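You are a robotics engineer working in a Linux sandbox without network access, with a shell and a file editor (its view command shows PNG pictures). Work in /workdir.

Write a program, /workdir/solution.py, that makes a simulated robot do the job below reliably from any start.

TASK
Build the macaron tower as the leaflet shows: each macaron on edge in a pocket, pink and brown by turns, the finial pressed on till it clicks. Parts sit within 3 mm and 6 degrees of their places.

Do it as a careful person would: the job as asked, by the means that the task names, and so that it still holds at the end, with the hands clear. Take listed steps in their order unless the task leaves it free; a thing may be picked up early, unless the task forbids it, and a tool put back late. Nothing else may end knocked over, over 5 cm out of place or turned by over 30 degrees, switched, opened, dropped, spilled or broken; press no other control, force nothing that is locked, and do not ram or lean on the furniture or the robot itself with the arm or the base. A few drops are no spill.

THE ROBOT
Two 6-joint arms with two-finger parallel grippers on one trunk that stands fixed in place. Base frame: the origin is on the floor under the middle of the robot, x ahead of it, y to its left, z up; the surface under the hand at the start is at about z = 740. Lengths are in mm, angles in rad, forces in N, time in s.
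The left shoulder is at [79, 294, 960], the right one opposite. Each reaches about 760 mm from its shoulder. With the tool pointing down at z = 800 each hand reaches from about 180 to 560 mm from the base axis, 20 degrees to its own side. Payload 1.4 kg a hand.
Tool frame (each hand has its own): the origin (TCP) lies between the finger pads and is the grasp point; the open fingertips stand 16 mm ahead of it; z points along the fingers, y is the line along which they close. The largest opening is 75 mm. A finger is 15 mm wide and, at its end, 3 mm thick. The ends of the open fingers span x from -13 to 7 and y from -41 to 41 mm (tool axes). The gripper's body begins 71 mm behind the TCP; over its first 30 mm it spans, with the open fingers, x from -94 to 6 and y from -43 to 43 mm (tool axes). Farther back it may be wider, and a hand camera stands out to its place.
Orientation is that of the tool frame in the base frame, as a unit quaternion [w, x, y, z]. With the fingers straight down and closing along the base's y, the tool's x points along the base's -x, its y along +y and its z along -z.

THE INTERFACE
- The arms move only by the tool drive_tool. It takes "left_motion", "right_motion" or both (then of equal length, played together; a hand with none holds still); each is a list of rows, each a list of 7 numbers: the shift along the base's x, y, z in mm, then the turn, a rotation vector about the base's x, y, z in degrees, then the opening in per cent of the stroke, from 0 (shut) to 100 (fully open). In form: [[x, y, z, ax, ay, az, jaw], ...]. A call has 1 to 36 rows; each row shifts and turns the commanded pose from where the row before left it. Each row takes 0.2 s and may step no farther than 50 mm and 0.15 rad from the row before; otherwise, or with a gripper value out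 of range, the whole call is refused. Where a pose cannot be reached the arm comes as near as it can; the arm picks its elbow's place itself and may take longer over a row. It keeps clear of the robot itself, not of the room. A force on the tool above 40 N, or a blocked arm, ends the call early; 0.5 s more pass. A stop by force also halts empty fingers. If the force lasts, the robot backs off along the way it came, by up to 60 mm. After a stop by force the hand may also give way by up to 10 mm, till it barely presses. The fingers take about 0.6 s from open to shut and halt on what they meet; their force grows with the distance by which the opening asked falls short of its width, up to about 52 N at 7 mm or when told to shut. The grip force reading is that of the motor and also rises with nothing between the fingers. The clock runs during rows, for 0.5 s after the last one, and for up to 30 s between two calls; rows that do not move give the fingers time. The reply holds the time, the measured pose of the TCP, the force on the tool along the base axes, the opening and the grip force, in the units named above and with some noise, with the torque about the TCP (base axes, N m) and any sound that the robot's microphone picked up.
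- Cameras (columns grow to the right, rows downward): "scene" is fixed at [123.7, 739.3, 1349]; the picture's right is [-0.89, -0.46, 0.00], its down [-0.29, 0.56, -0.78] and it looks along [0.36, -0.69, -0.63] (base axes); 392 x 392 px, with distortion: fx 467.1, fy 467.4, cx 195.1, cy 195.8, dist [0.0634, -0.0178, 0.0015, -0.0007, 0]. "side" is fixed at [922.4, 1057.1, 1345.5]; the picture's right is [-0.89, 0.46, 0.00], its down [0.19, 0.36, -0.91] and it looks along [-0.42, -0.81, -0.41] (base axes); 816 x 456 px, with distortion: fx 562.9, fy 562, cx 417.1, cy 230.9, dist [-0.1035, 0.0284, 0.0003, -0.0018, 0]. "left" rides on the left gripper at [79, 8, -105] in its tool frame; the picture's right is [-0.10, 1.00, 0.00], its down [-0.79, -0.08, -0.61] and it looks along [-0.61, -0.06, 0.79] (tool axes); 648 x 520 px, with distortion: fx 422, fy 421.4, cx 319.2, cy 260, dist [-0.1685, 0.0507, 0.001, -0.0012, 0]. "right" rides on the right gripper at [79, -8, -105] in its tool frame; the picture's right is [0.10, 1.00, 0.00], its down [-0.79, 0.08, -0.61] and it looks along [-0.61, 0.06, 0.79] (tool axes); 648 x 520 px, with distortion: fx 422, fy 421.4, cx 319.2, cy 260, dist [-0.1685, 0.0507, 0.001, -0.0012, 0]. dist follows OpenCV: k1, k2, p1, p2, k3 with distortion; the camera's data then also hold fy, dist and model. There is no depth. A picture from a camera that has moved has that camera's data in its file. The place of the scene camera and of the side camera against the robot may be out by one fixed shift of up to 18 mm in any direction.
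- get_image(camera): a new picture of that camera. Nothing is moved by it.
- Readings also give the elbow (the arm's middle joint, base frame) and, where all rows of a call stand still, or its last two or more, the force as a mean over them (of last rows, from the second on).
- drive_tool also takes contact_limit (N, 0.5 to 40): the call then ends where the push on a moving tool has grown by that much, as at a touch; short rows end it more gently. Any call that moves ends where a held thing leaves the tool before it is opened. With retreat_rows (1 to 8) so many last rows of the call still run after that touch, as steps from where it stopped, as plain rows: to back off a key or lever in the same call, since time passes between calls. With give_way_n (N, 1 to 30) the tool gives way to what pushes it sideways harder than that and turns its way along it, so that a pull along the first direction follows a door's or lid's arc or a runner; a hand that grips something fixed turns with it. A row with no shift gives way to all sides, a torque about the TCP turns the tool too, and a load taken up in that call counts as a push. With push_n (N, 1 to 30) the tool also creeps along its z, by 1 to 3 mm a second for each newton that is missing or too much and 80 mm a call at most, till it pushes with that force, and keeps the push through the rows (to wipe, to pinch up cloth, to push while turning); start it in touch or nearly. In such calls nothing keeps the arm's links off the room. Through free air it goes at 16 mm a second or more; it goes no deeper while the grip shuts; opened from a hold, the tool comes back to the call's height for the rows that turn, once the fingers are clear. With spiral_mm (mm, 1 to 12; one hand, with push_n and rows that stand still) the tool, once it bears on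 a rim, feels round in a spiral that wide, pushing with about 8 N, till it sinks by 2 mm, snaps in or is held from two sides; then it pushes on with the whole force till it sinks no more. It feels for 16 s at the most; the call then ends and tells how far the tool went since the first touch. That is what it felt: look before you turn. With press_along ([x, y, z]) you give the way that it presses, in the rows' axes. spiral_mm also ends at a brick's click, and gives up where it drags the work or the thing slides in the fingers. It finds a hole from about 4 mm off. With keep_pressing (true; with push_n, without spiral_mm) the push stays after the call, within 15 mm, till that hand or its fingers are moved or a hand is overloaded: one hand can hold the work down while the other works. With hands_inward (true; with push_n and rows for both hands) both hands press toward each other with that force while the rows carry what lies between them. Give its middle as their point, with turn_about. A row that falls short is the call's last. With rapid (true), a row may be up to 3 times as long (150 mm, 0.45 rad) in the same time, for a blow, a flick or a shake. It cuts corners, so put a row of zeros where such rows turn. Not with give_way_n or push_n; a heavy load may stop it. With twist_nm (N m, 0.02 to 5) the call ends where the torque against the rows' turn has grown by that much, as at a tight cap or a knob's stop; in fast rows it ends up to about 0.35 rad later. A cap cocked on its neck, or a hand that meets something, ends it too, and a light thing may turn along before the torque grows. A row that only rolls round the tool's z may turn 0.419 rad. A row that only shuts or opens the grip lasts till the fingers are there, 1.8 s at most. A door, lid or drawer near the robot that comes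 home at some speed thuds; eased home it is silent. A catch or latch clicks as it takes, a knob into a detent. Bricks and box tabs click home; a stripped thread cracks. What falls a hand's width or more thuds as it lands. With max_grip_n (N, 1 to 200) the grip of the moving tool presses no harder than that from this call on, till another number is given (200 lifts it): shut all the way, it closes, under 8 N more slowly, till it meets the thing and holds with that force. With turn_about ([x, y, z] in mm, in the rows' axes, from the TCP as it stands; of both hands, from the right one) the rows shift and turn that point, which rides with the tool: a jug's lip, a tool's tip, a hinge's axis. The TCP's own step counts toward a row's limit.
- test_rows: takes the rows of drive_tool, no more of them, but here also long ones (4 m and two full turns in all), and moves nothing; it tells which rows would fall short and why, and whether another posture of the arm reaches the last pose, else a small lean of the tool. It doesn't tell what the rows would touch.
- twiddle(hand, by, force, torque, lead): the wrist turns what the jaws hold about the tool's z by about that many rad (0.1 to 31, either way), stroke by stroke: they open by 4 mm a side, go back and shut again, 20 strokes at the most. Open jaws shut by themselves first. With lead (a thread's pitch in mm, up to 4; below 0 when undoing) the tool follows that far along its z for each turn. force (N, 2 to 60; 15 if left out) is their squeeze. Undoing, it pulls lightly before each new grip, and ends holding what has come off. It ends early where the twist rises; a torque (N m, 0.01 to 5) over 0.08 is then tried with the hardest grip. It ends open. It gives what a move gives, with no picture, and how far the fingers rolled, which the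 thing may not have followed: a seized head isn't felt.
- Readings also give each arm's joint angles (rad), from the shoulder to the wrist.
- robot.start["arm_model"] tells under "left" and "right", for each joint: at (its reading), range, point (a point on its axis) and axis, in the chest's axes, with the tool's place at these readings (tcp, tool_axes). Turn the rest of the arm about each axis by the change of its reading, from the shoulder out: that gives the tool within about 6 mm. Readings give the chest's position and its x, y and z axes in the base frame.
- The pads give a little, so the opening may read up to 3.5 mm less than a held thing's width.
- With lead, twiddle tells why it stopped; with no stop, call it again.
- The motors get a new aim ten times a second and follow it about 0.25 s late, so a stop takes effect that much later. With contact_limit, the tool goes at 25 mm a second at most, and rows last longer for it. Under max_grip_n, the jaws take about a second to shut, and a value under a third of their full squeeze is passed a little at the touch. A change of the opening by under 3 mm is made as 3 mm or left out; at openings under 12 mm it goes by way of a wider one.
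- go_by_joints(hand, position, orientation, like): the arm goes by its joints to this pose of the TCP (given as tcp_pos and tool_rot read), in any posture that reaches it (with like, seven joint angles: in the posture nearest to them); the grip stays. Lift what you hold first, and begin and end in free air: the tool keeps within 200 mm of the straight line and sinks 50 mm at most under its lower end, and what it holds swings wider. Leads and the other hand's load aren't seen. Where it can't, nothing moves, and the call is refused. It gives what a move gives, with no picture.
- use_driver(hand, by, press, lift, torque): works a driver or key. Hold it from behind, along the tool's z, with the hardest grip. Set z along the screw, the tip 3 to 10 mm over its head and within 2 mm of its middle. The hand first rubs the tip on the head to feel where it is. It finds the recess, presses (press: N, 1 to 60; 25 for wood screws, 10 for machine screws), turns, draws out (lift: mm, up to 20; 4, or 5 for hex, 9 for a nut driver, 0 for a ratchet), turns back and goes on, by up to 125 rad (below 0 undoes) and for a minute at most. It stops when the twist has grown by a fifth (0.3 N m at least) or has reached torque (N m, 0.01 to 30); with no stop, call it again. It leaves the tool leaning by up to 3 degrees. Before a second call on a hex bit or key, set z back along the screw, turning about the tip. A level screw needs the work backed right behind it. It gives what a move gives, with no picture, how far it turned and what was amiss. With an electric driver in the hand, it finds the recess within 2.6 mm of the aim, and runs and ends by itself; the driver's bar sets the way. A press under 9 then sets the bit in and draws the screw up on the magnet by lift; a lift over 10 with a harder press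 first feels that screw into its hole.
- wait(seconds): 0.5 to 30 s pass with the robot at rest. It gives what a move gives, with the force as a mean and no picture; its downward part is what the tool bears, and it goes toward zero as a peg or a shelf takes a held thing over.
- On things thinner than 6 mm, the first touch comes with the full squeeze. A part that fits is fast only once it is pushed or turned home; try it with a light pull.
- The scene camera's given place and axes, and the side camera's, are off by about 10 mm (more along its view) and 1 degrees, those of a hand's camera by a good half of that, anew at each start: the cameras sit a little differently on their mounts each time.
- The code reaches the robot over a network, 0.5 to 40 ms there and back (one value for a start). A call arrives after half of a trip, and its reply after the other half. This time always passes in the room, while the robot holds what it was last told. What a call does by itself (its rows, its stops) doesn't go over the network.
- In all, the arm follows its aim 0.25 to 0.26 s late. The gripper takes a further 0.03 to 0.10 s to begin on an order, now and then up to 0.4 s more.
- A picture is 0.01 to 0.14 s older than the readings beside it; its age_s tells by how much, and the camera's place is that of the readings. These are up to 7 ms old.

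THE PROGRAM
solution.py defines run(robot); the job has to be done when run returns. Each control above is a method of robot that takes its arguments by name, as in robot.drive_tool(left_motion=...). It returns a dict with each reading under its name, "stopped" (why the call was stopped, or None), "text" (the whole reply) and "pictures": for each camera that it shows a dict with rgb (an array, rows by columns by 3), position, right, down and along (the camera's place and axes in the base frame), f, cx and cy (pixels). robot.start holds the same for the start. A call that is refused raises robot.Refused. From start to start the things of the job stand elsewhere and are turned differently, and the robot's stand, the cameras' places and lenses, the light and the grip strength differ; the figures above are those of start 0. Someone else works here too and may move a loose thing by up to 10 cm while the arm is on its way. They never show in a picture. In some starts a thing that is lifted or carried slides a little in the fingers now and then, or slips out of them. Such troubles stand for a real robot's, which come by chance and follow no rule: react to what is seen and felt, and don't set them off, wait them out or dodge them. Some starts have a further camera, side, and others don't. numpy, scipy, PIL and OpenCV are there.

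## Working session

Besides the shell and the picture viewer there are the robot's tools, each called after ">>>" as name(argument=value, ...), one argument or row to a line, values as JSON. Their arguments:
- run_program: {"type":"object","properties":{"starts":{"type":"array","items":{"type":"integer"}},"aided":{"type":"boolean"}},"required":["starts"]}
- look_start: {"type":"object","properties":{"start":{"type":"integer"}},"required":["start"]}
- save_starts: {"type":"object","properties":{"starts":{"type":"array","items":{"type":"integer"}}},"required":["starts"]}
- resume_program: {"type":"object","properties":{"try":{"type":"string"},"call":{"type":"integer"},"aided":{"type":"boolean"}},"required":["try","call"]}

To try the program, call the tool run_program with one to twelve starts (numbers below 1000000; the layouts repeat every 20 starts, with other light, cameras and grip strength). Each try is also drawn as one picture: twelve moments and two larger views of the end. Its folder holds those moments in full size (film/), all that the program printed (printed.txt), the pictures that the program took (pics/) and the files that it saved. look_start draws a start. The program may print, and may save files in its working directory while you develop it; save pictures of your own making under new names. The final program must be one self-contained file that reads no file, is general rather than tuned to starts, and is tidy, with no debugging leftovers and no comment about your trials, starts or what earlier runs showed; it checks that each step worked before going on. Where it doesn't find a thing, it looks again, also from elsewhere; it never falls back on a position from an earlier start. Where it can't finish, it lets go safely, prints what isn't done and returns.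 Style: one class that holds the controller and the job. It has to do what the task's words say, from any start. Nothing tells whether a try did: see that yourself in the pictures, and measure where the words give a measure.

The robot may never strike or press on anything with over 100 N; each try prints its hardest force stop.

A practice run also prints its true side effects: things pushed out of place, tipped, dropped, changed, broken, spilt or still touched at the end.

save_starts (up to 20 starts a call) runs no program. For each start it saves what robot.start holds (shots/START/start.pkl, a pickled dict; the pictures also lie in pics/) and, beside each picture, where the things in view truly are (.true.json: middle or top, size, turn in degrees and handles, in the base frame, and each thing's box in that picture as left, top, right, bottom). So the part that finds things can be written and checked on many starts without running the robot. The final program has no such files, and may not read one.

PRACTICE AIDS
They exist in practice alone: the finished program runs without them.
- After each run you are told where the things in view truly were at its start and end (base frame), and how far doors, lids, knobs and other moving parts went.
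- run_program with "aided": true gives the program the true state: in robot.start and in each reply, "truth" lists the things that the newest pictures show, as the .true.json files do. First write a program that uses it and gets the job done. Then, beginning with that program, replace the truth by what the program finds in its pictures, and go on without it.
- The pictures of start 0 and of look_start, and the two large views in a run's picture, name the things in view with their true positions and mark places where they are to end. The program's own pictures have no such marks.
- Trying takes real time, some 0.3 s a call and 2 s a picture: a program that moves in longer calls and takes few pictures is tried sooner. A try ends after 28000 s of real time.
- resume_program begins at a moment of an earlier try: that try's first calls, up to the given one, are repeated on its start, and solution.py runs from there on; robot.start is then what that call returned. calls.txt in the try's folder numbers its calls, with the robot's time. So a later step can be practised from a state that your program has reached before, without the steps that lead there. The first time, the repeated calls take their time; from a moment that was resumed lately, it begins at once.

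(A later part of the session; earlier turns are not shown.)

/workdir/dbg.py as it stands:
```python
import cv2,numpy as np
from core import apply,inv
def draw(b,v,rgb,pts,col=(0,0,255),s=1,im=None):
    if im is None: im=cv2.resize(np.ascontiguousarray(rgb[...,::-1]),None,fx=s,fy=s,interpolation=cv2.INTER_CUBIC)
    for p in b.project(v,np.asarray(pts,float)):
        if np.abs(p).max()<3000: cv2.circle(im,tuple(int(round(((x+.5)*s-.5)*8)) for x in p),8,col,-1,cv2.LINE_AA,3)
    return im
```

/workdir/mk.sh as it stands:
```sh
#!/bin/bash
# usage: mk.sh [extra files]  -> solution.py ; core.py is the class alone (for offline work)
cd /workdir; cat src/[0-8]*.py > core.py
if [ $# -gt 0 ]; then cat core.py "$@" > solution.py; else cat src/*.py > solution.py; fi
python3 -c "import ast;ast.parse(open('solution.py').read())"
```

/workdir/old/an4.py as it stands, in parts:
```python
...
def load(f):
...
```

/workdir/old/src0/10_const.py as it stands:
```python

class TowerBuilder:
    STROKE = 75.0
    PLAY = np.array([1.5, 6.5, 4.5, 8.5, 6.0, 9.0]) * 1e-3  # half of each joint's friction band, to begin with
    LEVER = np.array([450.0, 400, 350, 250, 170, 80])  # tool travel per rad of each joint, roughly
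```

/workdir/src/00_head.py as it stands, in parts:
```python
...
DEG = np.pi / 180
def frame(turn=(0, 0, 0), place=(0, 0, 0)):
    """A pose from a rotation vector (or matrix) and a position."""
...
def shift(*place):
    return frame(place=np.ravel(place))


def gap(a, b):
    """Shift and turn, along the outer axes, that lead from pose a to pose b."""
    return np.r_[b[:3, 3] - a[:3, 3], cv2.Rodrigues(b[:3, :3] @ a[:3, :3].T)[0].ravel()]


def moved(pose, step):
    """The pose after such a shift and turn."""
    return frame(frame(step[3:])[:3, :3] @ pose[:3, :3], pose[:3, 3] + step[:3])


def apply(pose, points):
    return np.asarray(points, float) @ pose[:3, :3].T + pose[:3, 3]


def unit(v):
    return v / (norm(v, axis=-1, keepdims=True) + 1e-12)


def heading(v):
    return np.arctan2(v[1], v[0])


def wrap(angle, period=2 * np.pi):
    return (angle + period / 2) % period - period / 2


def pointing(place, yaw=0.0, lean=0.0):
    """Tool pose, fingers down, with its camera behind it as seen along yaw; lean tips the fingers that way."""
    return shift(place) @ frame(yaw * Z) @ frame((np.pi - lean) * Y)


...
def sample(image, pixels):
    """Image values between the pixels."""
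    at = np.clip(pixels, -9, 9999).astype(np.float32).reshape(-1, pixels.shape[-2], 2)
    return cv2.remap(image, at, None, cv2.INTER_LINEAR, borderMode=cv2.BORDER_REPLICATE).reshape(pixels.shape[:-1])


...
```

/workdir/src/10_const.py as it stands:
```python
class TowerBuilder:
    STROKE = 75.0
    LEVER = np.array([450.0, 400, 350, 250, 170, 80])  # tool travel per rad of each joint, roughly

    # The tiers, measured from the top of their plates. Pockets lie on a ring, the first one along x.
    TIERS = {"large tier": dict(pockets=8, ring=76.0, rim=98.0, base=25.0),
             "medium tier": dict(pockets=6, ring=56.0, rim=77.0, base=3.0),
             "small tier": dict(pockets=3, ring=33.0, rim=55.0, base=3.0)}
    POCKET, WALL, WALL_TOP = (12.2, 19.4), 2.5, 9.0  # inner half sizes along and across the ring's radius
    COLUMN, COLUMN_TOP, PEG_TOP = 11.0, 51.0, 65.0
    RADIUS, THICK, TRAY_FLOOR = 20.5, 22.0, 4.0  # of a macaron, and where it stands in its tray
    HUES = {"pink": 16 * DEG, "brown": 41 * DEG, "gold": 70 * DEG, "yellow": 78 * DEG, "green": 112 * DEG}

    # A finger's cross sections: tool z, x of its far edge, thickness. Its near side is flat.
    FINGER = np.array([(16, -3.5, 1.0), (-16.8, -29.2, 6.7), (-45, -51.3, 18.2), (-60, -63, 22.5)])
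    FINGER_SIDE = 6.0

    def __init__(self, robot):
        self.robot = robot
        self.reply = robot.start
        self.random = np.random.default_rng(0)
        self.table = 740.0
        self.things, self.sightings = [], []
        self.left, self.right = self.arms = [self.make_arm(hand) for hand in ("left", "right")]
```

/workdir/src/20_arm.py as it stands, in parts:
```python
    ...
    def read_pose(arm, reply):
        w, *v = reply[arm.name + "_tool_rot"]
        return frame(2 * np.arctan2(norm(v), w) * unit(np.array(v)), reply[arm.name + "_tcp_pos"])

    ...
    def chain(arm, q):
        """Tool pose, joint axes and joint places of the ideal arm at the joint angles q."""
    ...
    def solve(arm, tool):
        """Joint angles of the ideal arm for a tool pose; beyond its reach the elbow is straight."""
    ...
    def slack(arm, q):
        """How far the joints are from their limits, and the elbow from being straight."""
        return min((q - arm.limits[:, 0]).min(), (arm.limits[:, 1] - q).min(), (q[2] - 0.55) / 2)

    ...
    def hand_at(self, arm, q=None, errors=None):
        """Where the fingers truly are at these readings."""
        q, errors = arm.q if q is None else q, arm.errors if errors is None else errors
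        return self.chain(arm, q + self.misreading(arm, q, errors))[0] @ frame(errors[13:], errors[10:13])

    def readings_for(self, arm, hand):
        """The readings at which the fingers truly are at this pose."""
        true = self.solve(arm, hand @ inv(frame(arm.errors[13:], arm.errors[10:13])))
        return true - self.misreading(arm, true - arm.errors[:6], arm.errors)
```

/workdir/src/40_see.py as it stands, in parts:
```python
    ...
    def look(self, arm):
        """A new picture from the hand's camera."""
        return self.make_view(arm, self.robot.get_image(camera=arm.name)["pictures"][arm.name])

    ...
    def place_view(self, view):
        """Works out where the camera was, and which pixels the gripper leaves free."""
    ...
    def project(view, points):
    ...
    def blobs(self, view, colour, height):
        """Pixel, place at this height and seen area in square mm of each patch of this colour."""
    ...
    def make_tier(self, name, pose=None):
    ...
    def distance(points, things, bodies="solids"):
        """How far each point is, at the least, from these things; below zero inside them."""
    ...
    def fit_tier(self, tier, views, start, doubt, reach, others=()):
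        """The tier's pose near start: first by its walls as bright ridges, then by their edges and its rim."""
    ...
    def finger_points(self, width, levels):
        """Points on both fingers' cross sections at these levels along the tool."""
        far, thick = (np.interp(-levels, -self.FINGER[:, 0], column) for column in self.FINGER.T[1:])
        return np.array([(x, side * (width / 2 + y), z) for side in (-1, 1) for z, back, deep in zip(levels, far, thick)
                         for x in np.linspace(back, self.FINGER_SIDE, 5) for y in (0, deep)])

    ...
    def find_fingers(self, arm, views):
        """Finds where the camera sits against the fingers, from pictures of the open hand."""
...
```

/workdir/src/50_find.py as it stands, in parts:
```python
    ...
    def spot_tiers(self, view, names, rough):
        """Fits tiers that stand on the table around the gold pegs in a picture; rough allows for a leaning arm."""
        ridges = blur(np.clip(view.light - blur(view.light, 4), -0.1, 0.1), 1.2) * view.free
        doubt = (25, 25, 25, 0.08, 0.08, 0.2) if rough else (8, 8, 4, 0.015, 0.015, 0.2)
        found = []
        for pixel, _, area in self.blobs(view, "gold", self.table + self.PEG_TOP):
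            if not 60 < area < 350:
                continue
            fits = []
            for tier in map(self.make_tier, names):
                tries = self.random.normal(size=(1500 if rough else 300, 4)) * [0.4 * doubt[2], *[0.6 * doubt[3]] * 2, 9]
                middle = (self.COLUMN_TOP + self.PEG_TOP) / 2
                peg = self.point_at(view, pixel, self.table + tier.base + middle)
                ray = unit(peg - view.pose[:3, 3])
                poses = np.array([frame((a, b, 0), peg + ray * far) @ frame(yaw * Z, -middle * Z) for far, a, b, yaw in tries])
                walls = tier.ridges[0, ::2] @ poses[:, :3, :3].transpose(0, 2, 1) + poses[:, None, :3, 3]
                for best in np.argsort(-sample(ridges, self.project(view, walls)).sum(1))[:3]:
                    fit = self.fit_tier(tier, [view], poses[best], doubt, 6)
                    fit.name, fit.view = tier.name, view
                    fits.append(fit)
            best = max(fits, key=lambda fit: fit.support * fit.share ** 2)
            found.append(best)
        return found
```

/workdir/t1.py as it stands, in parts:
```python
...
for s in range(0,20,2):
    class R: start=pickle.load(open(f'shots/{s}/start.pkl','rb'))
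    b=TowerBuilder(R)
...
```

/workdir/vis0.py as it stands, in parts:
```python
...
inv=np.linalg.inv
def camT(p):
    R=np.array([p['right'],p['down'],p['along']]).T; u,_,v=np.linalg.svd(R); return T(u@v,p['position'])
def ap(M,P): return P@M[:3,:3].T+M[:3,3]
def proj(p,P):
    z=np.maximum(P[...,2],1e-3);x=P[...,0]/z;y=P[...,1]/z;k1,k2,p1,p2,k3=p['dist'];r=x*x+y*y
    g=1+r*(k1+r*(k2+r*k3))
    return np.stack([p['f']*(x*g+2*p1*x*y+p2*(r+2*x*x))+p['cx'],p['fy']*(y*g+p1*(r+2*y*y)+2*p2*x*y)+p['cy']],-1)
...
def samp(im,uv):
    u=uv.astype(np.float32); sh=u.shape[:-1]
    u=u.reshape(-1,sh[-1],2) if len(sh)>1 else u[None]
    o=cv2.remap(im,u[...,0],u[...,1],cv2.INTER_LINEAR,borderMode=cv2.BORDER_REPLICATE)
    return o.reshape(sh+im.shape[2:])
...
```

View /workdir/v/a.png

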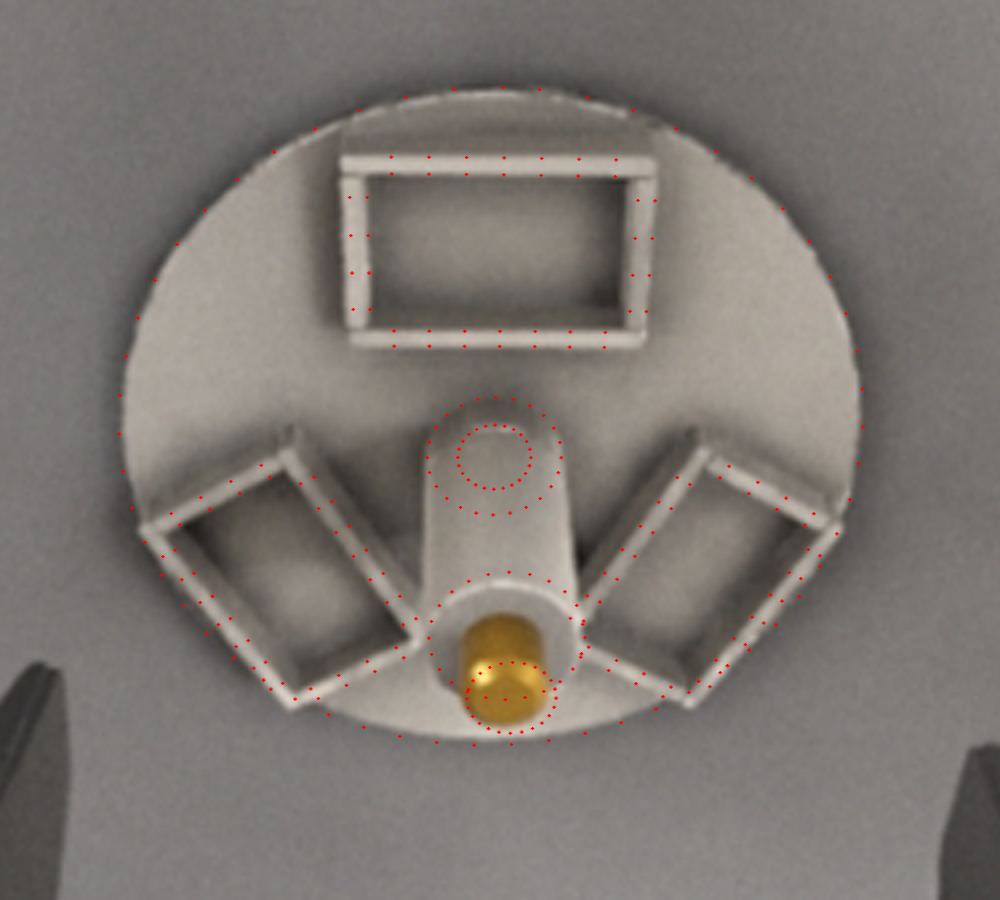

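```bash
cd /workdir; python3 - <<'EOF'
import re
def sub(f,a,b):
    s=open(f).read(); assert a in s,(f,a); open(f,'w').write(s.replace(a,b))
sub('src/10_const.py','ring=33.0, rim=55.0','ring=38.0, rim=59.0')
sub('src/00_head.py','''def pointing(place, yaw=0.0, lean=0.0):
    """Tool pose, fingers down, with its camera behind it as seen along yaw; lean tips the fingers that way."""
    return shift(place) @ frame(yaw * Z) @ frame((np.pi - lean) * Y)
''','''def pointing(place, yaw=0.0, lean=0.0, roll=0.0):
    """Tool pose with the fingers down and tipped by lean toward yaw; unrolled, its camera trails behind."""
    return shift(place) @ frame(yaw * Z) @ frame((np.pi - lean) * Y) @ frame(-roll * Z)
''')
sub('src/50_find.py','''            best = max(fits, key=lambda fit: fit.support * fit.share ** 2)
            found.append(best)
''','''            best = max(fits, key=lambda fit: fit.support * fit.share ** 2)
            if best.share > 0.75 and best.support > 35:
                found.append(best)
''')
sub('src/50_find.py','''                for best in np.argsort(-sample(ridges, self.project(view, walls)).sum(1))[:3]:
''','''                scores = sample(ridges, self.project(view, walls)).sum(1)
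                for best in np.argsort(-scores)[:3]:
''')
EOF
cat > src/30_move.py <<'EOF'
    # ---------------------------------------------------------------- motion

    def drive(self, arm, steps, jaw=None, **options):
        """Sends the steps as rows, cut to length; a stop that no option asked for is an error."""
        arm.jaw = arm.jaw if jaw is None else float(np.clip(jaw, 0, self.STROKE))
        rows = []
        for step in np.array(steps, float):
            parts = int(max(norm(step[:3]) / 48, norm(step[3:]) / 0.145)) + 1
            rows += [[*(step[:3] / parts).tolist(), *(step[3:] / parts / DEG).tolist(), arm.jaw / self.STROKE * 100]] * parts
        for first in range(0, len(rows), 36):
            self.reply = self.robot.drive_tool(**{arm.name + "_motion": rows[first:first + 36]}, **options)
            arm.q, arm.width = self.solve(arm, self.read_pose(arm, self.reply)), self.reply[arm.name + "_width"]
            if self.reply["stopped"] and not {"contact_limit", "push_n"} & set(options):
                raise RuntimeError(f"the {arm.name} arm was stopped: {self.reply['stopped']}")

    def follow(self, arm, path, pace=36.0, rest=2, **options):
        """Runs through these readings from where the arm is, easing in and out; pace is in mm a row."""
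        path = np.array([arm.q, *path])
        lengths = np.r_[0, np.cumsum(norm(np.diff(path, axis=0) * self.LEVER * [1, 0.8, 0.6, 0.6, 1.5, 3.2], axis=1) + 1e-6)]
        count = int(lengths[-1] / pace) + 3
        speeds = np.minimum(np.minimum(np.arange(1, count + 1), np.arange(count, 0, -1)), 3)
        marks = np.r_[0, np.cumsum(speeds)] / speeds.sum() * lengths[-1]
        poses = [self.chain(arm, q)[0] for q in np.array([np.interp(marks, lengths, angles) for angles in path.T]).T]
        self.drive(arm, [gap(a, b) for a, b in zip(poses, poses[1:])] + [np.zeros(6)] * rest, **options)

    def straight(self, arm, start, goal):
        """Readings along the straight line between two poses of the hand."""
        step = gap(start, goal)
        count = int(norm(step[:3]) / 12 + norm(step[3:]) / 0.1) + 1
        return [self.readings_for(arm, moved(start, step * at / count)) for at in range(1, count + 1)]

    def hand_points(self, arm, width):
        """Points on the fingers, the gripper's body and the camera."""
        body = np.mgrid[-94:7:12.5, -48:49:12, -101:-70:30].reshape(3, -1).T
        wrist = [(-44 + 42 * np.cos(a), 42 * np.sin(a), z) for a in np.arange(0, 6.2, 0.52) for z in (-130, -170, -210)]
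        camera = apply(arm.mount, np.mgrid[-30:31:15, -24:25:16, -26:5:30].reshape(3, -1).T)
        return np.vstack([self.finger_points(width, np.linspace(16, -68, 13)), body, wrist, camera])

    def clearance(self, hands, points, ignore=()):
        """How near these points of the hand come to the table and the things, at each of its poses."""
        hands = np.array(hands)
        cloud = points @ hands[:, :3, :3].transpose(0, 2, 1) + hands[:, None, :3, 3]
        nearest = cloud[..., 2] - self.table
        for thing in self.things:
            if thing.pose is not None and not any(thing is other for other in ignore):
                near = norm(cloud - thing.pose[:3, 3], axis=-1) < max(body.size for body in thing.solids) + 30
                nearest[near] = np.minimum(nearest[near], self.distance(cloud[near], [thing]))
        return nearest.min(1)

    def travel(self, arm, goal, rise=0.0, **options):
        """Goes straight up by rise and then to a pose, lifting the arm at its shoulder to clear all things."""
        hand, end = self.hand_at(arm), self.readings_for(arm, goal)
        lead = self.straight(arm, hand, shift(rise * Z) @ hand) if rise else []
        lead = list(itertools.takewhile(lambda q: self.slack(arm, q) > 0, lead))
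        begin, points = lead[-1] if lead else arm.q, self.hand_points(arm, max(arm.width, options.get("jaw", 0)))
        if arm.held:
            points = np.vstack([points] + [apply(arm.grasp, body.skin[::3]) for body in arm.held.solids])
        at = np.linspace(0, 1, 25)[:, None]
        across = np.clip(1.4 * at - 0.2, 0, 1)
        for lift in np.arange(0, 0.75, 0.06):
            path = begin + (end - begin) * (across if lift else at) - np.eye(6)[1] * lift * np.minimum(1, 4 * np.minimum(at, 1 - at))
            room = self.clearance([self.hand_at(arm, q) for q in path], points, [arm.held])
            wanted = np.minimum(20, np.minimum(room[0] + 60 * at, room[-1] + 60 * (1 - at)).ravel() - 2)
            if (room >= wanted).all():
                return self.follow(arm, [*lead, *path[1:]], **options)
        raise RuntimeError(f"the {arm.name} arm has no free way")

    def azimuth(self, arm, point):
        return heading(point - arm.base)

    def watch(self, arm, point, far=250.0, roll=0.0, lean=-0.1, row=150):
        """Brings the camera about that far from the point, seen in this row, and takes a picture."""
        sight = arm.eye[:3, :3] @ unit(np.array([0, (row - 260) / 420, 1]))
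        points = self.hand_points(arm, arm.width)
        options = itertools.product(np.arange(-0.6, 0.8, 0.06), np.arange(0, 200, 25), (1, 0.6, 0.3, 0))
        for tip, more, share in sorted(options, key=lambda o: (o[0] / 0.2) ** 2 + (o[1] / 70) ** 2 + 6 * (1 - o[2]) * abs(roll)):
            hand = pointing(point, self.azimuth(arm, point), lean + tip, roll * share) @ shift(-arm.eye[:3, 3] - (far + more) * sight)
            if (self.slack(arm, self.readings_for(arm, hand)) > 0.08 and hand[2, 3] > self.table + self.ceiling
                    and norm((hand[:3, 3] - arm.base)[:2]) > 130 and self.clearance([hand], points, [arm.held])[0] > 25):
                self.travel(arm, hand)
                return self.look(arm)
        raise RuntimeError(f"the {arm.name} camera can't get a view")

    def park(self, arm):
        """Folds the arm away on its own side."""
        yaw = 0.5 * arm.side
        hand = pointing(np.r_[arm.base[:2] + 210 * np.array([np.cos(yaw), np.sin(yaw)]), self.table + 260], yaw)
        if norm(gap(self.hand_at(arm), hand)[:3]) > 30:
            self.travel(arm, hand, rest=0)

    def other(self, arm):
        return self.left if arm is self.right else self.right

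EOF
cat > src/60_calib.py <<'EOF'
    # ---------------------------------------------------------------- calibration

    def note_sighting(self, tier, fit):
        """Keeps a tier's pose as the camera saw it, to calibrate the arm by."""
        spread = inv(fit.information + np.eye(6) * 1e-3) + np.diag(np.repeat([0.6, 0.004], 3) ** 2)
        self.sightings.append(SimpleNamespace(tier=tier, arm=fit.view.arm, q=fit.view.q, pose=inv(fit.view.pose) @ fit.pose,
                                              weights=np.linalg.cholesky(inv(spread)).T))

    def calibrate(self):
        """Finds the arms' errors and the tiers' places that explain all sightings of the tiers on the table."""
        tiers = list({id(sighting.tier): sighting.tier for sighting in self.sightings}.values())
        doubt = np.r_[0.025, 0.04, 0.05, 0.07, 0.04, 0.05, 0.004, 0.004, 0.015, 0.02, [2] * 3, [0.008] * 3]

        def unpack(values):
            table, places = 740 + values[32], values[33:].reshape(-1, 3)
            poses = {id(tier): frame(yaw * Z, (x, y, table + tier.base)) for tier, (x, y, yaw) in zip(tiers, places)}
            return dict(left=values[:16], right=values[16:32]), table, poses

        def misses(values):
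            errors, _, poses = unpack(values)
            rows = [values[:32] / np.tile(doubt, 2), values[32:33] / 3]
            for seen in self.sightings:
                pose = self.hand_at(seen.arm, seen.q, errors[seen.arm.name]) @ seen.arm.eye @ seen.pose
                miss = seen.weights @ gap(self.turned_like(seen.tier, pose, poses[id(seen.tier)]), poses[id(seen.tier)])
                rows.append(miss / (1 + miss @ miss / 60) ** 0.25)
            return np.concatenate(rows)

        start = np.r_[self.left.errors, self.right.errors, self.table - 740,
                      np.ravel([(*tier.pose[:2, 3], heading(tier.pose[:, 0])) for tier in tiers])]
        result = least_squares(misses, start, x_scale="jac", max_nfev=12, ftol=1e-3)
        errors, self.table, poses = unpack(result.x)
        for arm in self.arms:
            arm.errors = errors[arm.name]
        for tier in tiers:
            tier.pose = poses[id(tier)]
        return norm(result.fun[33:].reshape(-1, 6), axis=1)

    @staticmethod
    def turned_like(tier, pose, like):
        """The same tier pose, told by the pocket that is nearest to the first pocket of like."""
        turn = heading(like[:, 0]) - heading(pose[:, 0])
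        return pose @ frame((turn - wrap(turn, 2 * np.pi / tier.pockets)) * Z)

    def sweep(self, arm):
        """Pictures from above that cover the table on this arm's side."""
        self.park(self.other(arm))
        views = []
        for yaw, reach, lean in ((0.6, 200, -0.2), (0.45, 330, 0.1), (-0.15, 340, 0.15), (-0.7, 340, 0.1), (-0.7, 200, -0.25), (0, 170, -0.4)):
            yaw *= arm.side
            self.travel(arm, pointing(np.r_[arm.base[:2] + reach * np.array([np.cos(yaw), np.sin(yaw)]), self.table + 250], yaw, lean))
            views.append(self.look(arm))
        return views

    def survey(self):
        """Finds the tiers and calibrates both arms on them; gives the pictures of the sweep."""
        self.tiers = {name: self.make_tier(name) for name in self.TIERS}
        self.things += self.tiers.values()
        self.ceiling, views = 150, []
        for arm in self.arms:
            views += self.sweep(arm)
            self.find_fingers(arm, views[-6:])
        for view in views:
            for fit in self.spot_tiers(self.place_view(view), self.TIERS, rough=True):
                self.tiers[fit.name].pose = fit.pose
                self.note_sighting(self.tiers[fit.name], fit)
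        self.log("cal", self.calibrate())
        self.ceiling = 60
        for arm in reversed(self.arms):
            self.park(self.other(arm))
            own = min(list(self.tiers.values())[1:], key=lambda tier: norm(tier.pose[:3, 3] - arm.base))
            large = self.tiers["large tier"]
            for tier, far, roll, lean in ((own, 200, 0, -0.3), (own, 200, 1.5, 0), (large, 230, 1.2, 0.2), (large, 230, -1.4, 0), (own, 220, -1.2, 0.3)):
                view = self.watch(arm, tier.pose[:3, 3], far, roll, lean, row=190)
                fit = self.fit_tier(tier, [view], tier.pose, (8, 8, 8, 0.03, 0.03, 0.05), 9)
                fit.view = view
                self.log(arm.name, tier.name, int(fit.support), fit.share, gap(tier.pose, fit.pose))
                if fit.share > 0.75 and fit.support > 35:
                    self.note_sighting(tier, fit)
        self.log("cal", self.calibrate())
        return [self.place_view(view) for view in views]

EOF
cat > dev.py <<'EOF'


# ---- development only
import pickle, time, sys, traceback
np.set_printoptions(precision=2,suppress=True,linewidth=200)
class Rec:
    def __init__(s,robot):
        s.r=robot; s.Refused=robot.Refused; s.start=robot.start; s.calls=[]; s.f=open('log.txt','w'); s.pics=0; s.clock=0
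    def log(s,*a): print('[%d p%d %.0fs]'%(len(s.calls),s.pics,s.clock),*[('%.2f'%x if isinstance(x,(float,np.floating)) else x) for x in a],file=s.f,flush=True)
    def __getattr__(s,n):
        f=getattr(s.r,n)
        def call(**k):
            r=f(**k)
            c={a:b for a,b in r.items() if a not in('pictures',)}
            c['pictures']={cn:{a:b for a,b in p.items() if a!='rgb'} for cn,p in r.get('pictures',{}).items()}
            for cn,p in r.get('pictures',{}).items():
                s.pics+=1; c['pictures'][cn]['png']=cv2.imencode('.png',p['rgb'],[cv2.IMWRITE_PNG_COMPRESSION,1])[1]
            s.calls.append((n,k,c)); s.clock=r.get('clock',s.clock)
            odd=[l for l in r['text'].split('\n') if l and not l.startswith(('left_','right_','clock','chest','taken'))]
            if odd and n!='get_image': s.log('TEXT',odd)
            return r
        return call
    def save(s,b=None):
        st=None if b is None else dict(arms={a.name:(a.errors,a.eye) for a in b.arms},table=b.table,things=[(t.name,t.colour,t.pose) for t in b.things])
        pickle.dump((s.start,s.calls,st),open('rec.pkl','wb'))
def make(robot):
    R=Rec(robot); b=TowerBuilder(R); b.log=R.log; return R,b
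EOF
cat > e5.py <<'EOF'
def run(robot):
    R,b=make(robot)
    try:
        views=b.survey()
        for t in b.tiers.values(): b.log(t.name,t.pose[:3,3],np.degrees(heading(t.pose[:,0])))
        for a in b.arms: b.log(a.errors[:10]*1e3,a.errors[10:13],a.errors[13:]*1e3)
        b.log(b.table)
        a=b.left; b.ceiling=60
        for a,col in((b.left,'pink'),(b.left,'brown'),(b.right,'green'),(b.right,'yellow')):
            b.park(b.other(a))
            P=[p for v in views if v.arm is a for px,p,ar in b.blobs(v,col,765) if 700<ar<1600 and px[1]<200 and abs(p[1])<470 and p[0]<520]
            p=np.median(P,axis=0);p=min(P,key=lambda x:norm(x-p));b.log(col,p)
            for roll,lean in((0,-.3),(1.5*a.side,-.1)): b.watch(a,p,160,roll,lean,row=170)
        P=[p for v in views if v.arm is a for px,p,ar in b.blobs(v,'gold',750) if 350<ar<750 and px[1]<200];b.log(np.array(P))
        Y_=[p for v in views if v.arm is a for px,p,ar in b.blobs(v,'yellow',765) if 800<ar<1600 and px[1]<200]
        p=max(P,key=lambda x:min(norm(x-y) for y in Y_+[b.tiers['large tier'].pose[:3,3],b.tiers['small tier'].pose[:3,3]]))
        for roll,lean in((0,-.3),(1.5,-.1),(-1.2,.2)): b.watch(a,p,160,roll,lean,row=170)
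    except Exception: b.log(traceback.format_exc())
    finally: R.save(b)
EOF
./mk.sh dev.py e5.py
```

```text
(no output)
```

>>> run_program(
  starts=[5,2],
)

```text
start 5: the program ran to its end; ended at 143 s after 70 calls; force stops 0; side effects: none; picture: runs/010_start5/film.png
truly, at the start (base frame, mm): large tier middle [399.0, -82.0, 785.0], turned 0.0 degrees; pink macaron middle [246.0, 92.0, 765.0], turned -91.0 degrees; brown macaron middle [302.0, 91.0, 765.0], turned -91.0 degrees; pink macaron middle [247.0, 158.0, 765.0], turned -91.0 degrees; brown macaron middle [303.0, 157.0, 765.0], turned -91.0 degrees; pink macaron middle [247.0, 224.0, 765.0], turned -91.0 degrees; brown macaron middle [303.0, 223.0, 765.0], turned -91.0 degrees; pink macaron middle [248.0, 290.0, 765.0], turned -91.0 degrees; brown macaron middle [304.0, 289.0, 765.0], turned -91.0 degrees; medium tier middle [460.0, 201.0, 774.0], turned 6.0 degrees; green macaron middle [340.0, -454.0, 765.0], turned -92.0 degrees; green macaron middle [342.0, -388.0, 765.0], turned -92.0 degrees; green macaron middle [345.0, -322.0, 765.0], turned -92.0 degrees; green macaron middle [284.0, -452.0, 765.0], turned -92.0 degrees; green macaron middle [286.0, -386.0, 765.0], turned -92.0 degrees; green macaron middle [289.0, -320.0, 765.0], turned -92.0 degrees
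truly, at the end (base frame, mm): large tier middle [399.0, -82.0, 785.0], turned 0.0 degrees; pink macaron middle [246.0, 92.0, 765.0], turned -91.0 degrees; brown macaron middle [302.0, 91.0, 765.0], turned -91.0 degrees; pink macaron middle [247.0, 158.0, 765.0], turned -91.0 degrees; brown macaron middle [303.0, 157.0, 765.0], turned -91.0 degrees; pink macaron middle [247.0, 224.0, 765.0], turned -91.0 degrees; brown macaron middle [303.0, 223.0, 765.0], turned -91.0 degrees; pink macaron middle [248.0, 290.0, 765.0], turned -91.0 degrees; brown macaron middle [304.0, 289.0, 765.0], turned -91.0 degrees; medium tier middle [460.0, 201.0, 774.0], turned 6.0 degrees; green macaron middle [340.0, -454.0, 765.0], turned -92.0 degrees; green macaron middle [342.0, -388.0, 765.0], turned -92.0 degrees; green macaron middle [345.0, -322.0, 765.0], turned -92.0 degrees; green macaron middle [284.0, -452.0, 765.0], turned -92.0 degrees; green macaron middle [286.0, -386.0, 765.0], turned -92.0 degrees; green macaron middle [289.0, -320.0, 765.0], turned -92.0 degrees

start 2: the program ran to its end; ended at 26 s after 15 calls; force stops 1, the hardest at 42 N; side effects: none; picture: runs/010_start2/film.png
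truly, at the start (base frame, mm): large tier middle [547.0, 40.0, 785.0], turned -98.0 degrees; pink macaron middle [362.0, 237.0, 765.0], turned -90.0 degrees; brown macaron middle [418.0, 236.0, 765.0], turned -90.0 degrees; pink macaron middle [363.0, 303.0, 765.0], turned -90.0 degrees; brown macaron middle [419.0, 302.0, 765.0], turned -90.0 degrees; pink macaron middle [363.0, 369.0, 765.0], turned -90.0 degrees; brown macaron middle [419.0, 368.0, 765.0], turned -90.0 degrees; pink macaron middle [364.0, 435.0, 765.0], turned -90.0 degrees; brown macaron middle [420.0, 434.0, 765.0], turned -90.0 degrees; medium tier middle [614.0, 313.0, 774.0], turned 69.0 degrees; green macaron middle [453.0, -275.0, 765.0], turned -84.0 degrees; green macaron middle [446.0, -209.0, 765.0], turned -84.0 degrees; green macaron middle [439.0, -143.0, 765.0], turned -84.0 degrees; green macaron middle [398.0, -281.0, 765.0], turned -84.0 degrees; green macaron middle [390.0, -215.0, 765.0], turned -84.0 degrees; green macaron middle [383.0, -150.0, 765.0], turned -84.0 degrees
truly, at the end (base frame, mm): large tier middle [547.0, 40.0, 785.0], turned -98.0 degrees; pink macaron middle [362.0, 237.0, 765.0], turned -90.0 degrees; brown macaron middle [418.0, 236.0, 765.0], turned -90.0 degrees; pink macaron middle [363.0, 303.0, 765.0], turned -90.0 degrees; brown macaron middle [419.0, 302.0, 765.0], turned -90.0 degrees; pink macaron middle [363.0, 369.0, 765.0], turned -90.0 degrees; brown macaron middle [419.0, 368.0, 765.0], turned -90.0 degrees; pink macaron middle [364.0, 435.0, 765.0], turned -90.0 degrees; brown macaron middle [420.0, 434.0, 765.0], turned -90.0 degrees; medium tier middle [614.0, 313.0, 774.0], turned 69.0 degrees; green macaron middle [453.0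, -275.0, 765.0], turned -84.0 degrees; green macaron middle [446.0, -209.0, 765.0], turned -84.0 degrees; green macaron middle [439.0, -143.0, 765.0], turned -84.0 degrees; green macaron middle [398.0, -281.0, 765.0], turned -84.0 degrees; green macaron middle [390.0, -215.0, 765.0], turned -84.0 degrees; green macaron middle [383.0, -150.0, 765.0], turned -84.0 degrees
```

```bash
cd /workdir; cat runs/010_*/log.txt
```

```text
[1 p0 4s] TEXT ["right joints allow a turn about the tool's z of: [2.094, -2.094]"]
[2 p0 9s] TEXT ["left joints allow a turn about the tool's z of: [1.745, -1.745]"]
[4 p1 11s] TEXT ["left joints allow a turn about the tool's z of: [2.094, -2.094]"]
[6 p2 14s] TEXT ["left joints allow a turn about the tool's z of: [2.094, -2.094]"]
[8 p3 17s] TEXT ["left joints allow a turn about the tool's z of: [2.094, -2.094]"]
[10 p4 18s] TEXT ['left hand out of reach, approached as far as the arm can: row 5 (row 5: joint 4 at its end (1 is at the shoulder); short by 6.0 mm and 0.017 rad)', "left joints allow a turn about the tool's z of: [0.873, -0.873]"]
[12 p5 20s] TEXT ['left hand out of reach, approached as far as the arm can: row 3 (row 3: joint 4 at its end (1 is at the shoulder); short by 16.0 mm and 0.087 rad)', "left joints allow a turn about the tool's z of: [0.698, -0.698]"]
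[14 p6 24s] TEXT ["left joints allow a turn about the tool's z of: [2.094, -2.094]"]
[15 p6 26s] TEXT ["right joints allow a turn about the tool's z of: [0.0, 0.0]", 'stops so far: 1, the hardest at 42 N', 'stopped in row 7 (right hand): the force on the tool passed its limit at 42 N (the readings are from after the stop); the commanded pose is now the measured one']
[15 p6 26s] Traceback (most recent call last):
  File "solution.py", line 667, in run
    views=b.survey()
  File "solution.py", line 615, in survey
    views += self.sweep(arm)
             ~~~~~~~~~~^^^^^
  File "solution.py", line 605, in sweep
    self.travel(arm, pointing(np.r_[arm.base[:2] + reach * np.array([np.cos(yaw), np.sin(yaw)]), self.table + 250], yaw, lean))
    ~~~~~~~~~~~^^^^^^^^^^^^^^^^^^^^^^^^^^^^^^^^^^^^^^^^^^^^^^^^^^^^^^^^^^^^^^^^^^^^^^^^^^^^^^^^^^^^^^^^^^^^^^^^^^^^^^^^^^^^^^^^
  File "solution.py", line 278, in travel
    return self.follow(arm, [*lead, *path[1:]], **options)
           ~~~~~~~~~~~^^^^^^^^^^^^^^^^^^^^^^^^^^^^^^^^^^^^
  File "solution.py", line 237, in follow
    self.drive(arm, [gap(a, b) for a, b in zip(poses, poses[1:])] + [np.zeros(6)] * rest, **options)
    ~~~~~~~~~~^^^^^^^^^^^^^^^^^^^^^^^^^^^^^^^^^^^^^^^^^^^^^^^^^^^^^^^^^^^^^^^^^^^^^^^^^^^^^^^^^^^^^^
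  File "solution.py", line 227, in drive
    raise RuntimeError(f"the {arm.name} arm was stopped: {self.reply['stopped']}")
RuntimeError: the right arm was stopped: stopped in row 7 (right hand): the force on the tool passed its limit at 42 N (the readings are from after the stop); the commanded pose is now the measured one

[1 p0 3s] TEXT ["right joints allow a turn about the tool's z of: [2.094, -2.094]"]
[2 p0 8s] TEXT ["left joints allow a turn about the tool's z of: [1.571, -1.571]"]
[4 p1 10s] TEXT ["left joints allow a turn about the tool's z of: [2.094, -2.094]"]
[6 p2 14s] TEXT ["left joints allow a turn about the tool's z of: [2.094, -2.094]"]
[8 p3 16s] TEXT ["left joints allow a turn about the tool's z of: [2.094, -2.094]"]
[10 p4 18s] TEXT ["left joints allow a turn about the tool's z of: [0.0, 0.0]"]
[12 p5 19s] TEXT ['left hand out of reach, approached as far as the arm can: row 1 (row 1: joint 4 at its end (1 is at the shoulder); short by 6.0 mm and 0.035 rad)', "left joints allow a turn about the tool's z of: [0.698, -0.698]"]
[14 p6 24s] TEXT ["left joints allow a turn about the tool's z of: [2.094, -2.094]"]
[15 p6 25s] TEXT ["right joints allow a turn about the tool's z of: [1.745, -1.745]"]
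[17 p7 28s] TEXT ["right joints allow a turn about the tool's z of: [2.094, -2.094]"]
[19 p8 30s] TEXT ["right joints allow a turn about the tool's z of: [2.094, -2.094]"]
[21 p9 33s] TEXT ["right joints allow a turn about the tool's z of: [2.094, -2.094]"]
[23 p10 36s] TEXT ["right joints allow a turn about the tool's z of: [0.0, 0.0]"]
[25 p11 36s] TEXT ['right hand out of reach, approached as far as the arm can: row 2 (row 2: joint 4 at its end (1 is at the shoulder); short by 11.0 mm and 0.052 rad)', "right joints allow a turn about the tool's z of: [0.698, -0.698]"]
[26 p12 36s] cal [2.59 2.16 1.26 2.81 1.98 3.64 1.88 1.2  1.7 ]
[27 p12 54s] TEXT ["right joints allow a turn about the tool's z of: [2.094, -1.92]"]
[28 p13 54s] right small tier 59 0.99 [ 3.64 -0.8   0.25  0.    0.    0.01]
[29 p13 58s] TEXT ["right joints allow a turn about the tool's z of: [0.873, -0.349]"]
[30 p14 58s] right small tier 55 1.00 [ 2.39 -2.53  0.19  0.   -0.    0.  ]
[31 p14 62s] TEXT ["right joints allow a turn about the tool's z of: [3.491, -0.698]"]
[32 p15 62s] right large tier 154 0.99 [-0.26 -1.57 -0.68 -0.    0.   -0.  ]
[33 p15 67s] TEXT ["right joints allow a turn about the tool's z of: [0.698, -3.491]"]
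[34 p16 67s] right large tier 149 0.99 [ 0.88  0.11 -0.98  0.01  0.01 -0.  ]
[35 p16 70s] TEXT ["right joints allow a turn about the tool's z of: [0.873, -3.316]"]
[36 p17 70s] right small tier 56 1.00 [ 1.93  1.78 -0.64 -0.    0.01  0.  ]
[37 p17 74s] TEXT ["right joints allow a turn about the tool's z of: [1.745, -1.571]"]
[38 p17 78s] TEXT ["left joints allow a turn about the tool's z of: [2.094, -2.094]"]
[39 p18 78s] left medium tier 129 1.00 [-6.62  0.41 -8.76  0.01  0.04 -0.  ]
[40 p18 82s] TEXT ["left joints allow a turn about the tool's z of: [3.665, -0.524]"]
[41 p19 82s] left medium tier 114 0.99 [ 0.55  2.08 -3.6  -0.    0.02  0.  ]
[42 p19 85s] TEXT ["left joints allow a turn about the tool's z of: [3.316, -0.698]"]
[43 p20 85s] left large tier 158 1.00 [ 0.53  0.64 -4.33  0.    0.02  0.  ]
[44 p20 90s] TEXT ["left joints allow a turn about the tool's z of: [0.698, -0.349]"]
[45 p21 90s] left large tier 163 1.00 [ -3.17   5.25 -11.2    0.01   0.02   0.  ]
[46 p21 94s] TEXT ["left joints allow a turn about the tool's z of: [0.873, -3.316]"]
[47 p22 94s] left medium tier 110 1.00 [-2.11  3.37 -0.24  0.    0.    0.01]
[47 p22 94s] cal [3.81 2.9  2.26 4.   1.4  4.84 1.62 1.57 1.56 2.23 1.29 1.42 2.69 2.52 3.93 2.15 3.32 3.61 2.78]
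[47 p22 94s] large tier [408.42 -64.37 768.33] 92.17
[47 p22 94s] medium tier [455.91 221.56 746.33] 158.92
[47 p22 94s] small tier [ 623.02 -358.21  746.33] 41.09
[47 p22 94s] [-58.82  -6.22  16.25  14.23 -27.76 -39.78   2.37   5.44  11.06  -1.89] [1.2  0.85 0.13] [ 0.02 -8.2   0.42]
[47 p22 94s] [ 31.58  -3.28  -1.72 -71.86 -29.55  73.53   1.71   3.5    4.55   9.94] [-0.39 -0.06  0.53] [-3.71 -3.03  1.93]
[47 p22 94s] 743.33
[47 p22 94s] pink [246.3  232.63 765.  ]
[48 p22 99s] TEXT ["left joints allow a turn about the tool's z of: [2.094, -2.094]"]
[50 p23 102s] TEXT ["left joints allow a turn about the tool's z of: [3.665, -0.698]"]
[51 p24 102s] brown [298.77 235.85 765.  ]
[52 p24 106s] TEXT ["left joints allow a turn about the tool's z of: [2.094, -2.094]"]
[54 p25 110s] TEXT ["left joints allow a turn about the tool's z of: [3.665, -0.698]"]
[56 p26 113s] TEXT ["left joints allow a turn about the tool's z of: [2.269, -2.094]"]
[56 p26 113s] green [ 309.32 -371.89  765.  ]
[57 p26 116s] TEXT ["right joints allow a turn about the tool's z of: [2.269, -1.92]"]
[59 p27 120s] TEXT ["right joints allow a turn about the tool's z of: [0.698, -3.491]"]
[60 p28 120s] yellow [ 422.55 -437.13  765.  ]
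[61 p28 124s] TEXT ["right joints allow a turn about the tool's z of: [2.094, -1.92]"]
[63 p29 128s] TEXT ["right joints allow a turn about the tool's z of: [0.698, -3.491]"]
[64 p30 128s] [[ 436.79 -308.29  750.  ]]
[65 p30 134s] TEXT ["right joints allow a turn about the tool's z of: [2.094, -1.92]"]
[67 p31 138s] TEXT ["right joints allow a turn about the tool's z of: [3.665, -0.524]"]
[69 p32 143s] TEXT ["right joints allow a turn about the tool's z of: [1.047, -3.142]"]
```

```bash
cd /workdir; sed -i "s/not l.startswith(('left_','right_','clock','chest','taken'))/not l.startswith(('left_','right_','clock','chest','taken','left joints allow','right joints allow'))/" dev.py; ls runs/010_start2/film; python3 - <<'EOF'
import pickle
s,c,st=pickle.load(open('runs/010_start2/rec.pkl','rb'))
n,k,r=c[-1];print(r['text'][:900]);import numpy as np;np.set_printoptions(precision=1,suppress=True);print(np.array(k['right_motion']));print(c[-2][2].get('right_tcp_pos'),c[-3][2].get('right_tcp_pos'))
EOF
```

```text
00_0s.png
01_0s.png
02_9s.png
03_9s.png
04_14s.png
05_14s.png
06_20s.png
07_20s.png
08_26s.png
09_26s.png
10_26s.png
11_26s.png
clock: 25.8
left_tcp_pos: [242.1, 403.4, 1001.5]
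left_tool_rot: [-0.008, -0.238, 0.971, 0.005]
left_wrist_force: [0.0, 0.6, -0.4]
left_mean force: [2.9, 0.9, 1.86]
left_torque: [0.01, 0.01, 0.02]
left_width: 75.0
left_grasp_force: 0.0
left_joint angles: [-0.503, -0.058, 0.0, 1.799, 1.412, 1.585, -0.021]
left_elbow: [64.0, 302.1, 1224.0]
right_tcp_pos: [215.1, -388.6, 997.2]
right_tool_rot: [-0.114, 0.273, 0.951, 0.083]
right_wrist_force: [3.1, 0.2, 1.7]
right_mean force: [9.39, 34.8, 14.54]
right_torque: [-0.11, 0.05, 0.15]
right_width: 75.0
right_grasp_force: 0.1
right_joint angles: [-0.59, 0.047, 0.0, 1.792, 1.573, 1.482, -0.042]
right_elbow: [86.9, -318.0, 1224.0]
right joints allow a turn about the tool's z of: [0.0, 0.0]
chest position: [-0.0, -0.1, 959.9]
chest axes: [[1.0, -0.0001, 0.0], [0.0001, 1.0, 0.0], [0.0, 0.0, 1.0]]
stops so far: 1, the hardest at 42 N
stopped in row 7 (ri
[[ -3.4  -3.5  -1.6   0.1   1.6  -1.2 100. ]
 [ -7.   -6.8  -2.8   0.1   3.2  -2.4 100. ]
 [-10.9  -9.6  -3.5   0.3   4.9  -3.4 100. ]
 [ -7.5  -6.   -1.9   0.3   3.2  -2.2 100. ]
 [ -3.8  -2.9  -0.8   0.1   1.6  -1.1 100. ]
 [  0.    0.    0.    0.    0.    0.  100. ]
 [  0.    0.    0.    0.    0.    0.  100. ]]
[257.2, -384.0, 1000.7] None
```

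View /workdir/runs/010_start2/film.png

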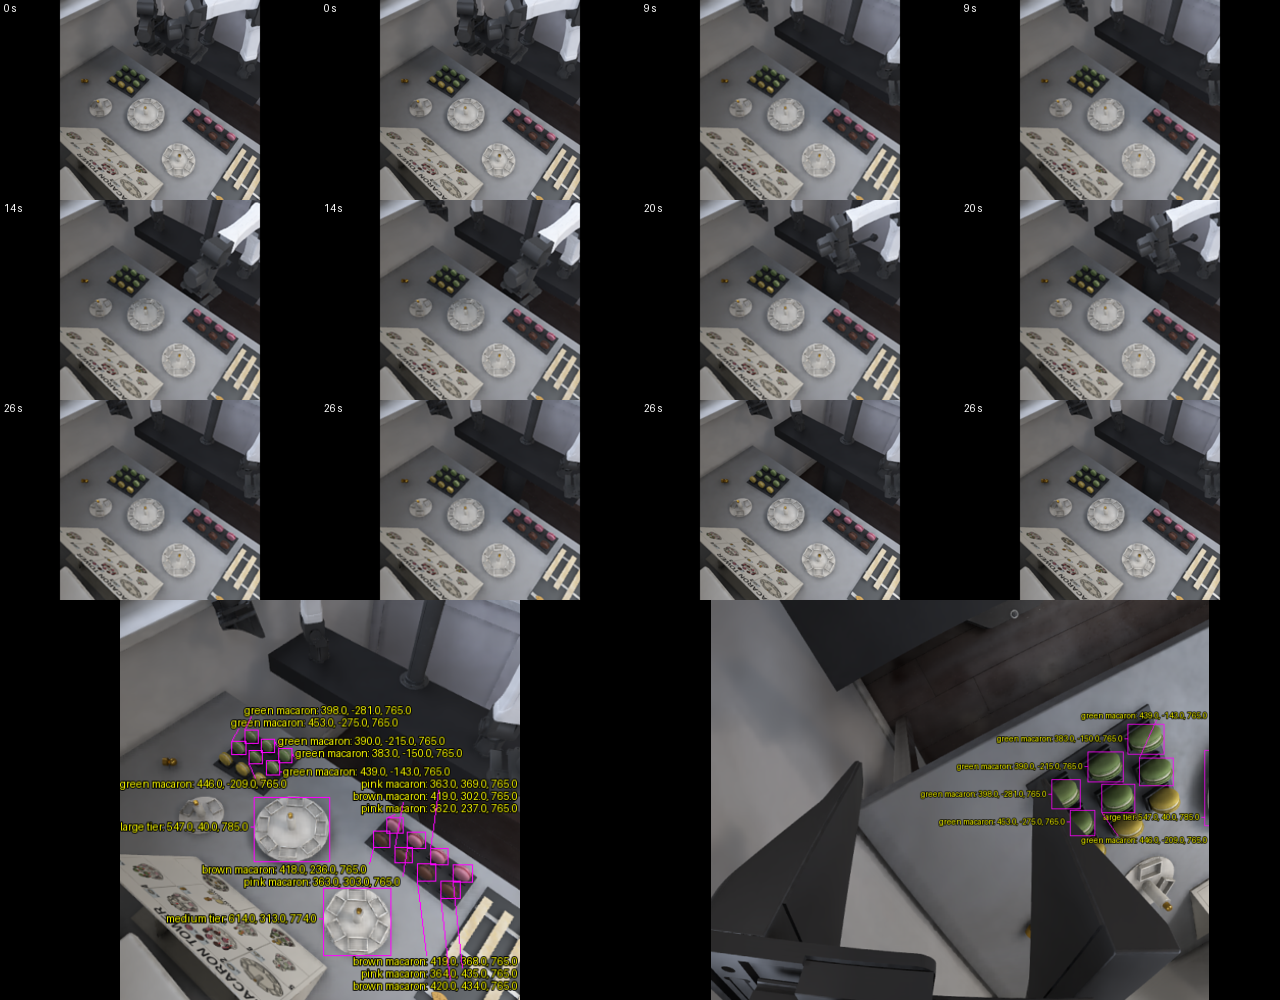

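```bash
cd /workdir
cat > t3.py <<'EOF'
from core import *
import pickle,json
import vis0 as V
ims=[];side=[]
for s in range(20):
    st=pickle.load(open(f'shots/{s}/start.pkl','rb'));p=st['pictures']['scene']
    xs=np.arange(950,50,-3.);ys=np.arange(700,-950,-3.)
    Xg,Yg=np.meshgrid(xs,ys,indexing='ij');P=np.stack([Xg,Yg,0*Xg+740],-1)
    uv=V.proj(p,V.ap(inv(V.camT(p)),P));im=V.samp(p['rgb'],uv)[...,::-1].astype(np.float32);im[(uv<0).any(-1)|(uv>391).any(-1)]=0
    im=np.clip(im*110/np.median(p['rgb']),0,255).astype(np.uint8).copy()
    for y in(0,-500,-600,-700): cv2.line(im,(int((700-y)/3),280),(int((700-y)/3),300),(0,0,255))
    cv2.putText(im,str(s),(5,20),0,.6,(0,255,255),2);ims.append(im[:,110:])
    if 'side' in st['pictures']: side.append(s)
print(side)
cv2.imwrite('v/a.jpg',np.vstack([np.hstack(ims[i:i+4]) for i in range(0,20,4)]))
EOF
python3 t3.py
```

```text
[0, 1, 2, 3, 4, 5, 6, 7, 8, 9, 10, 11, 12, 13, 14, 15, 16, 17, 18, 19]
```

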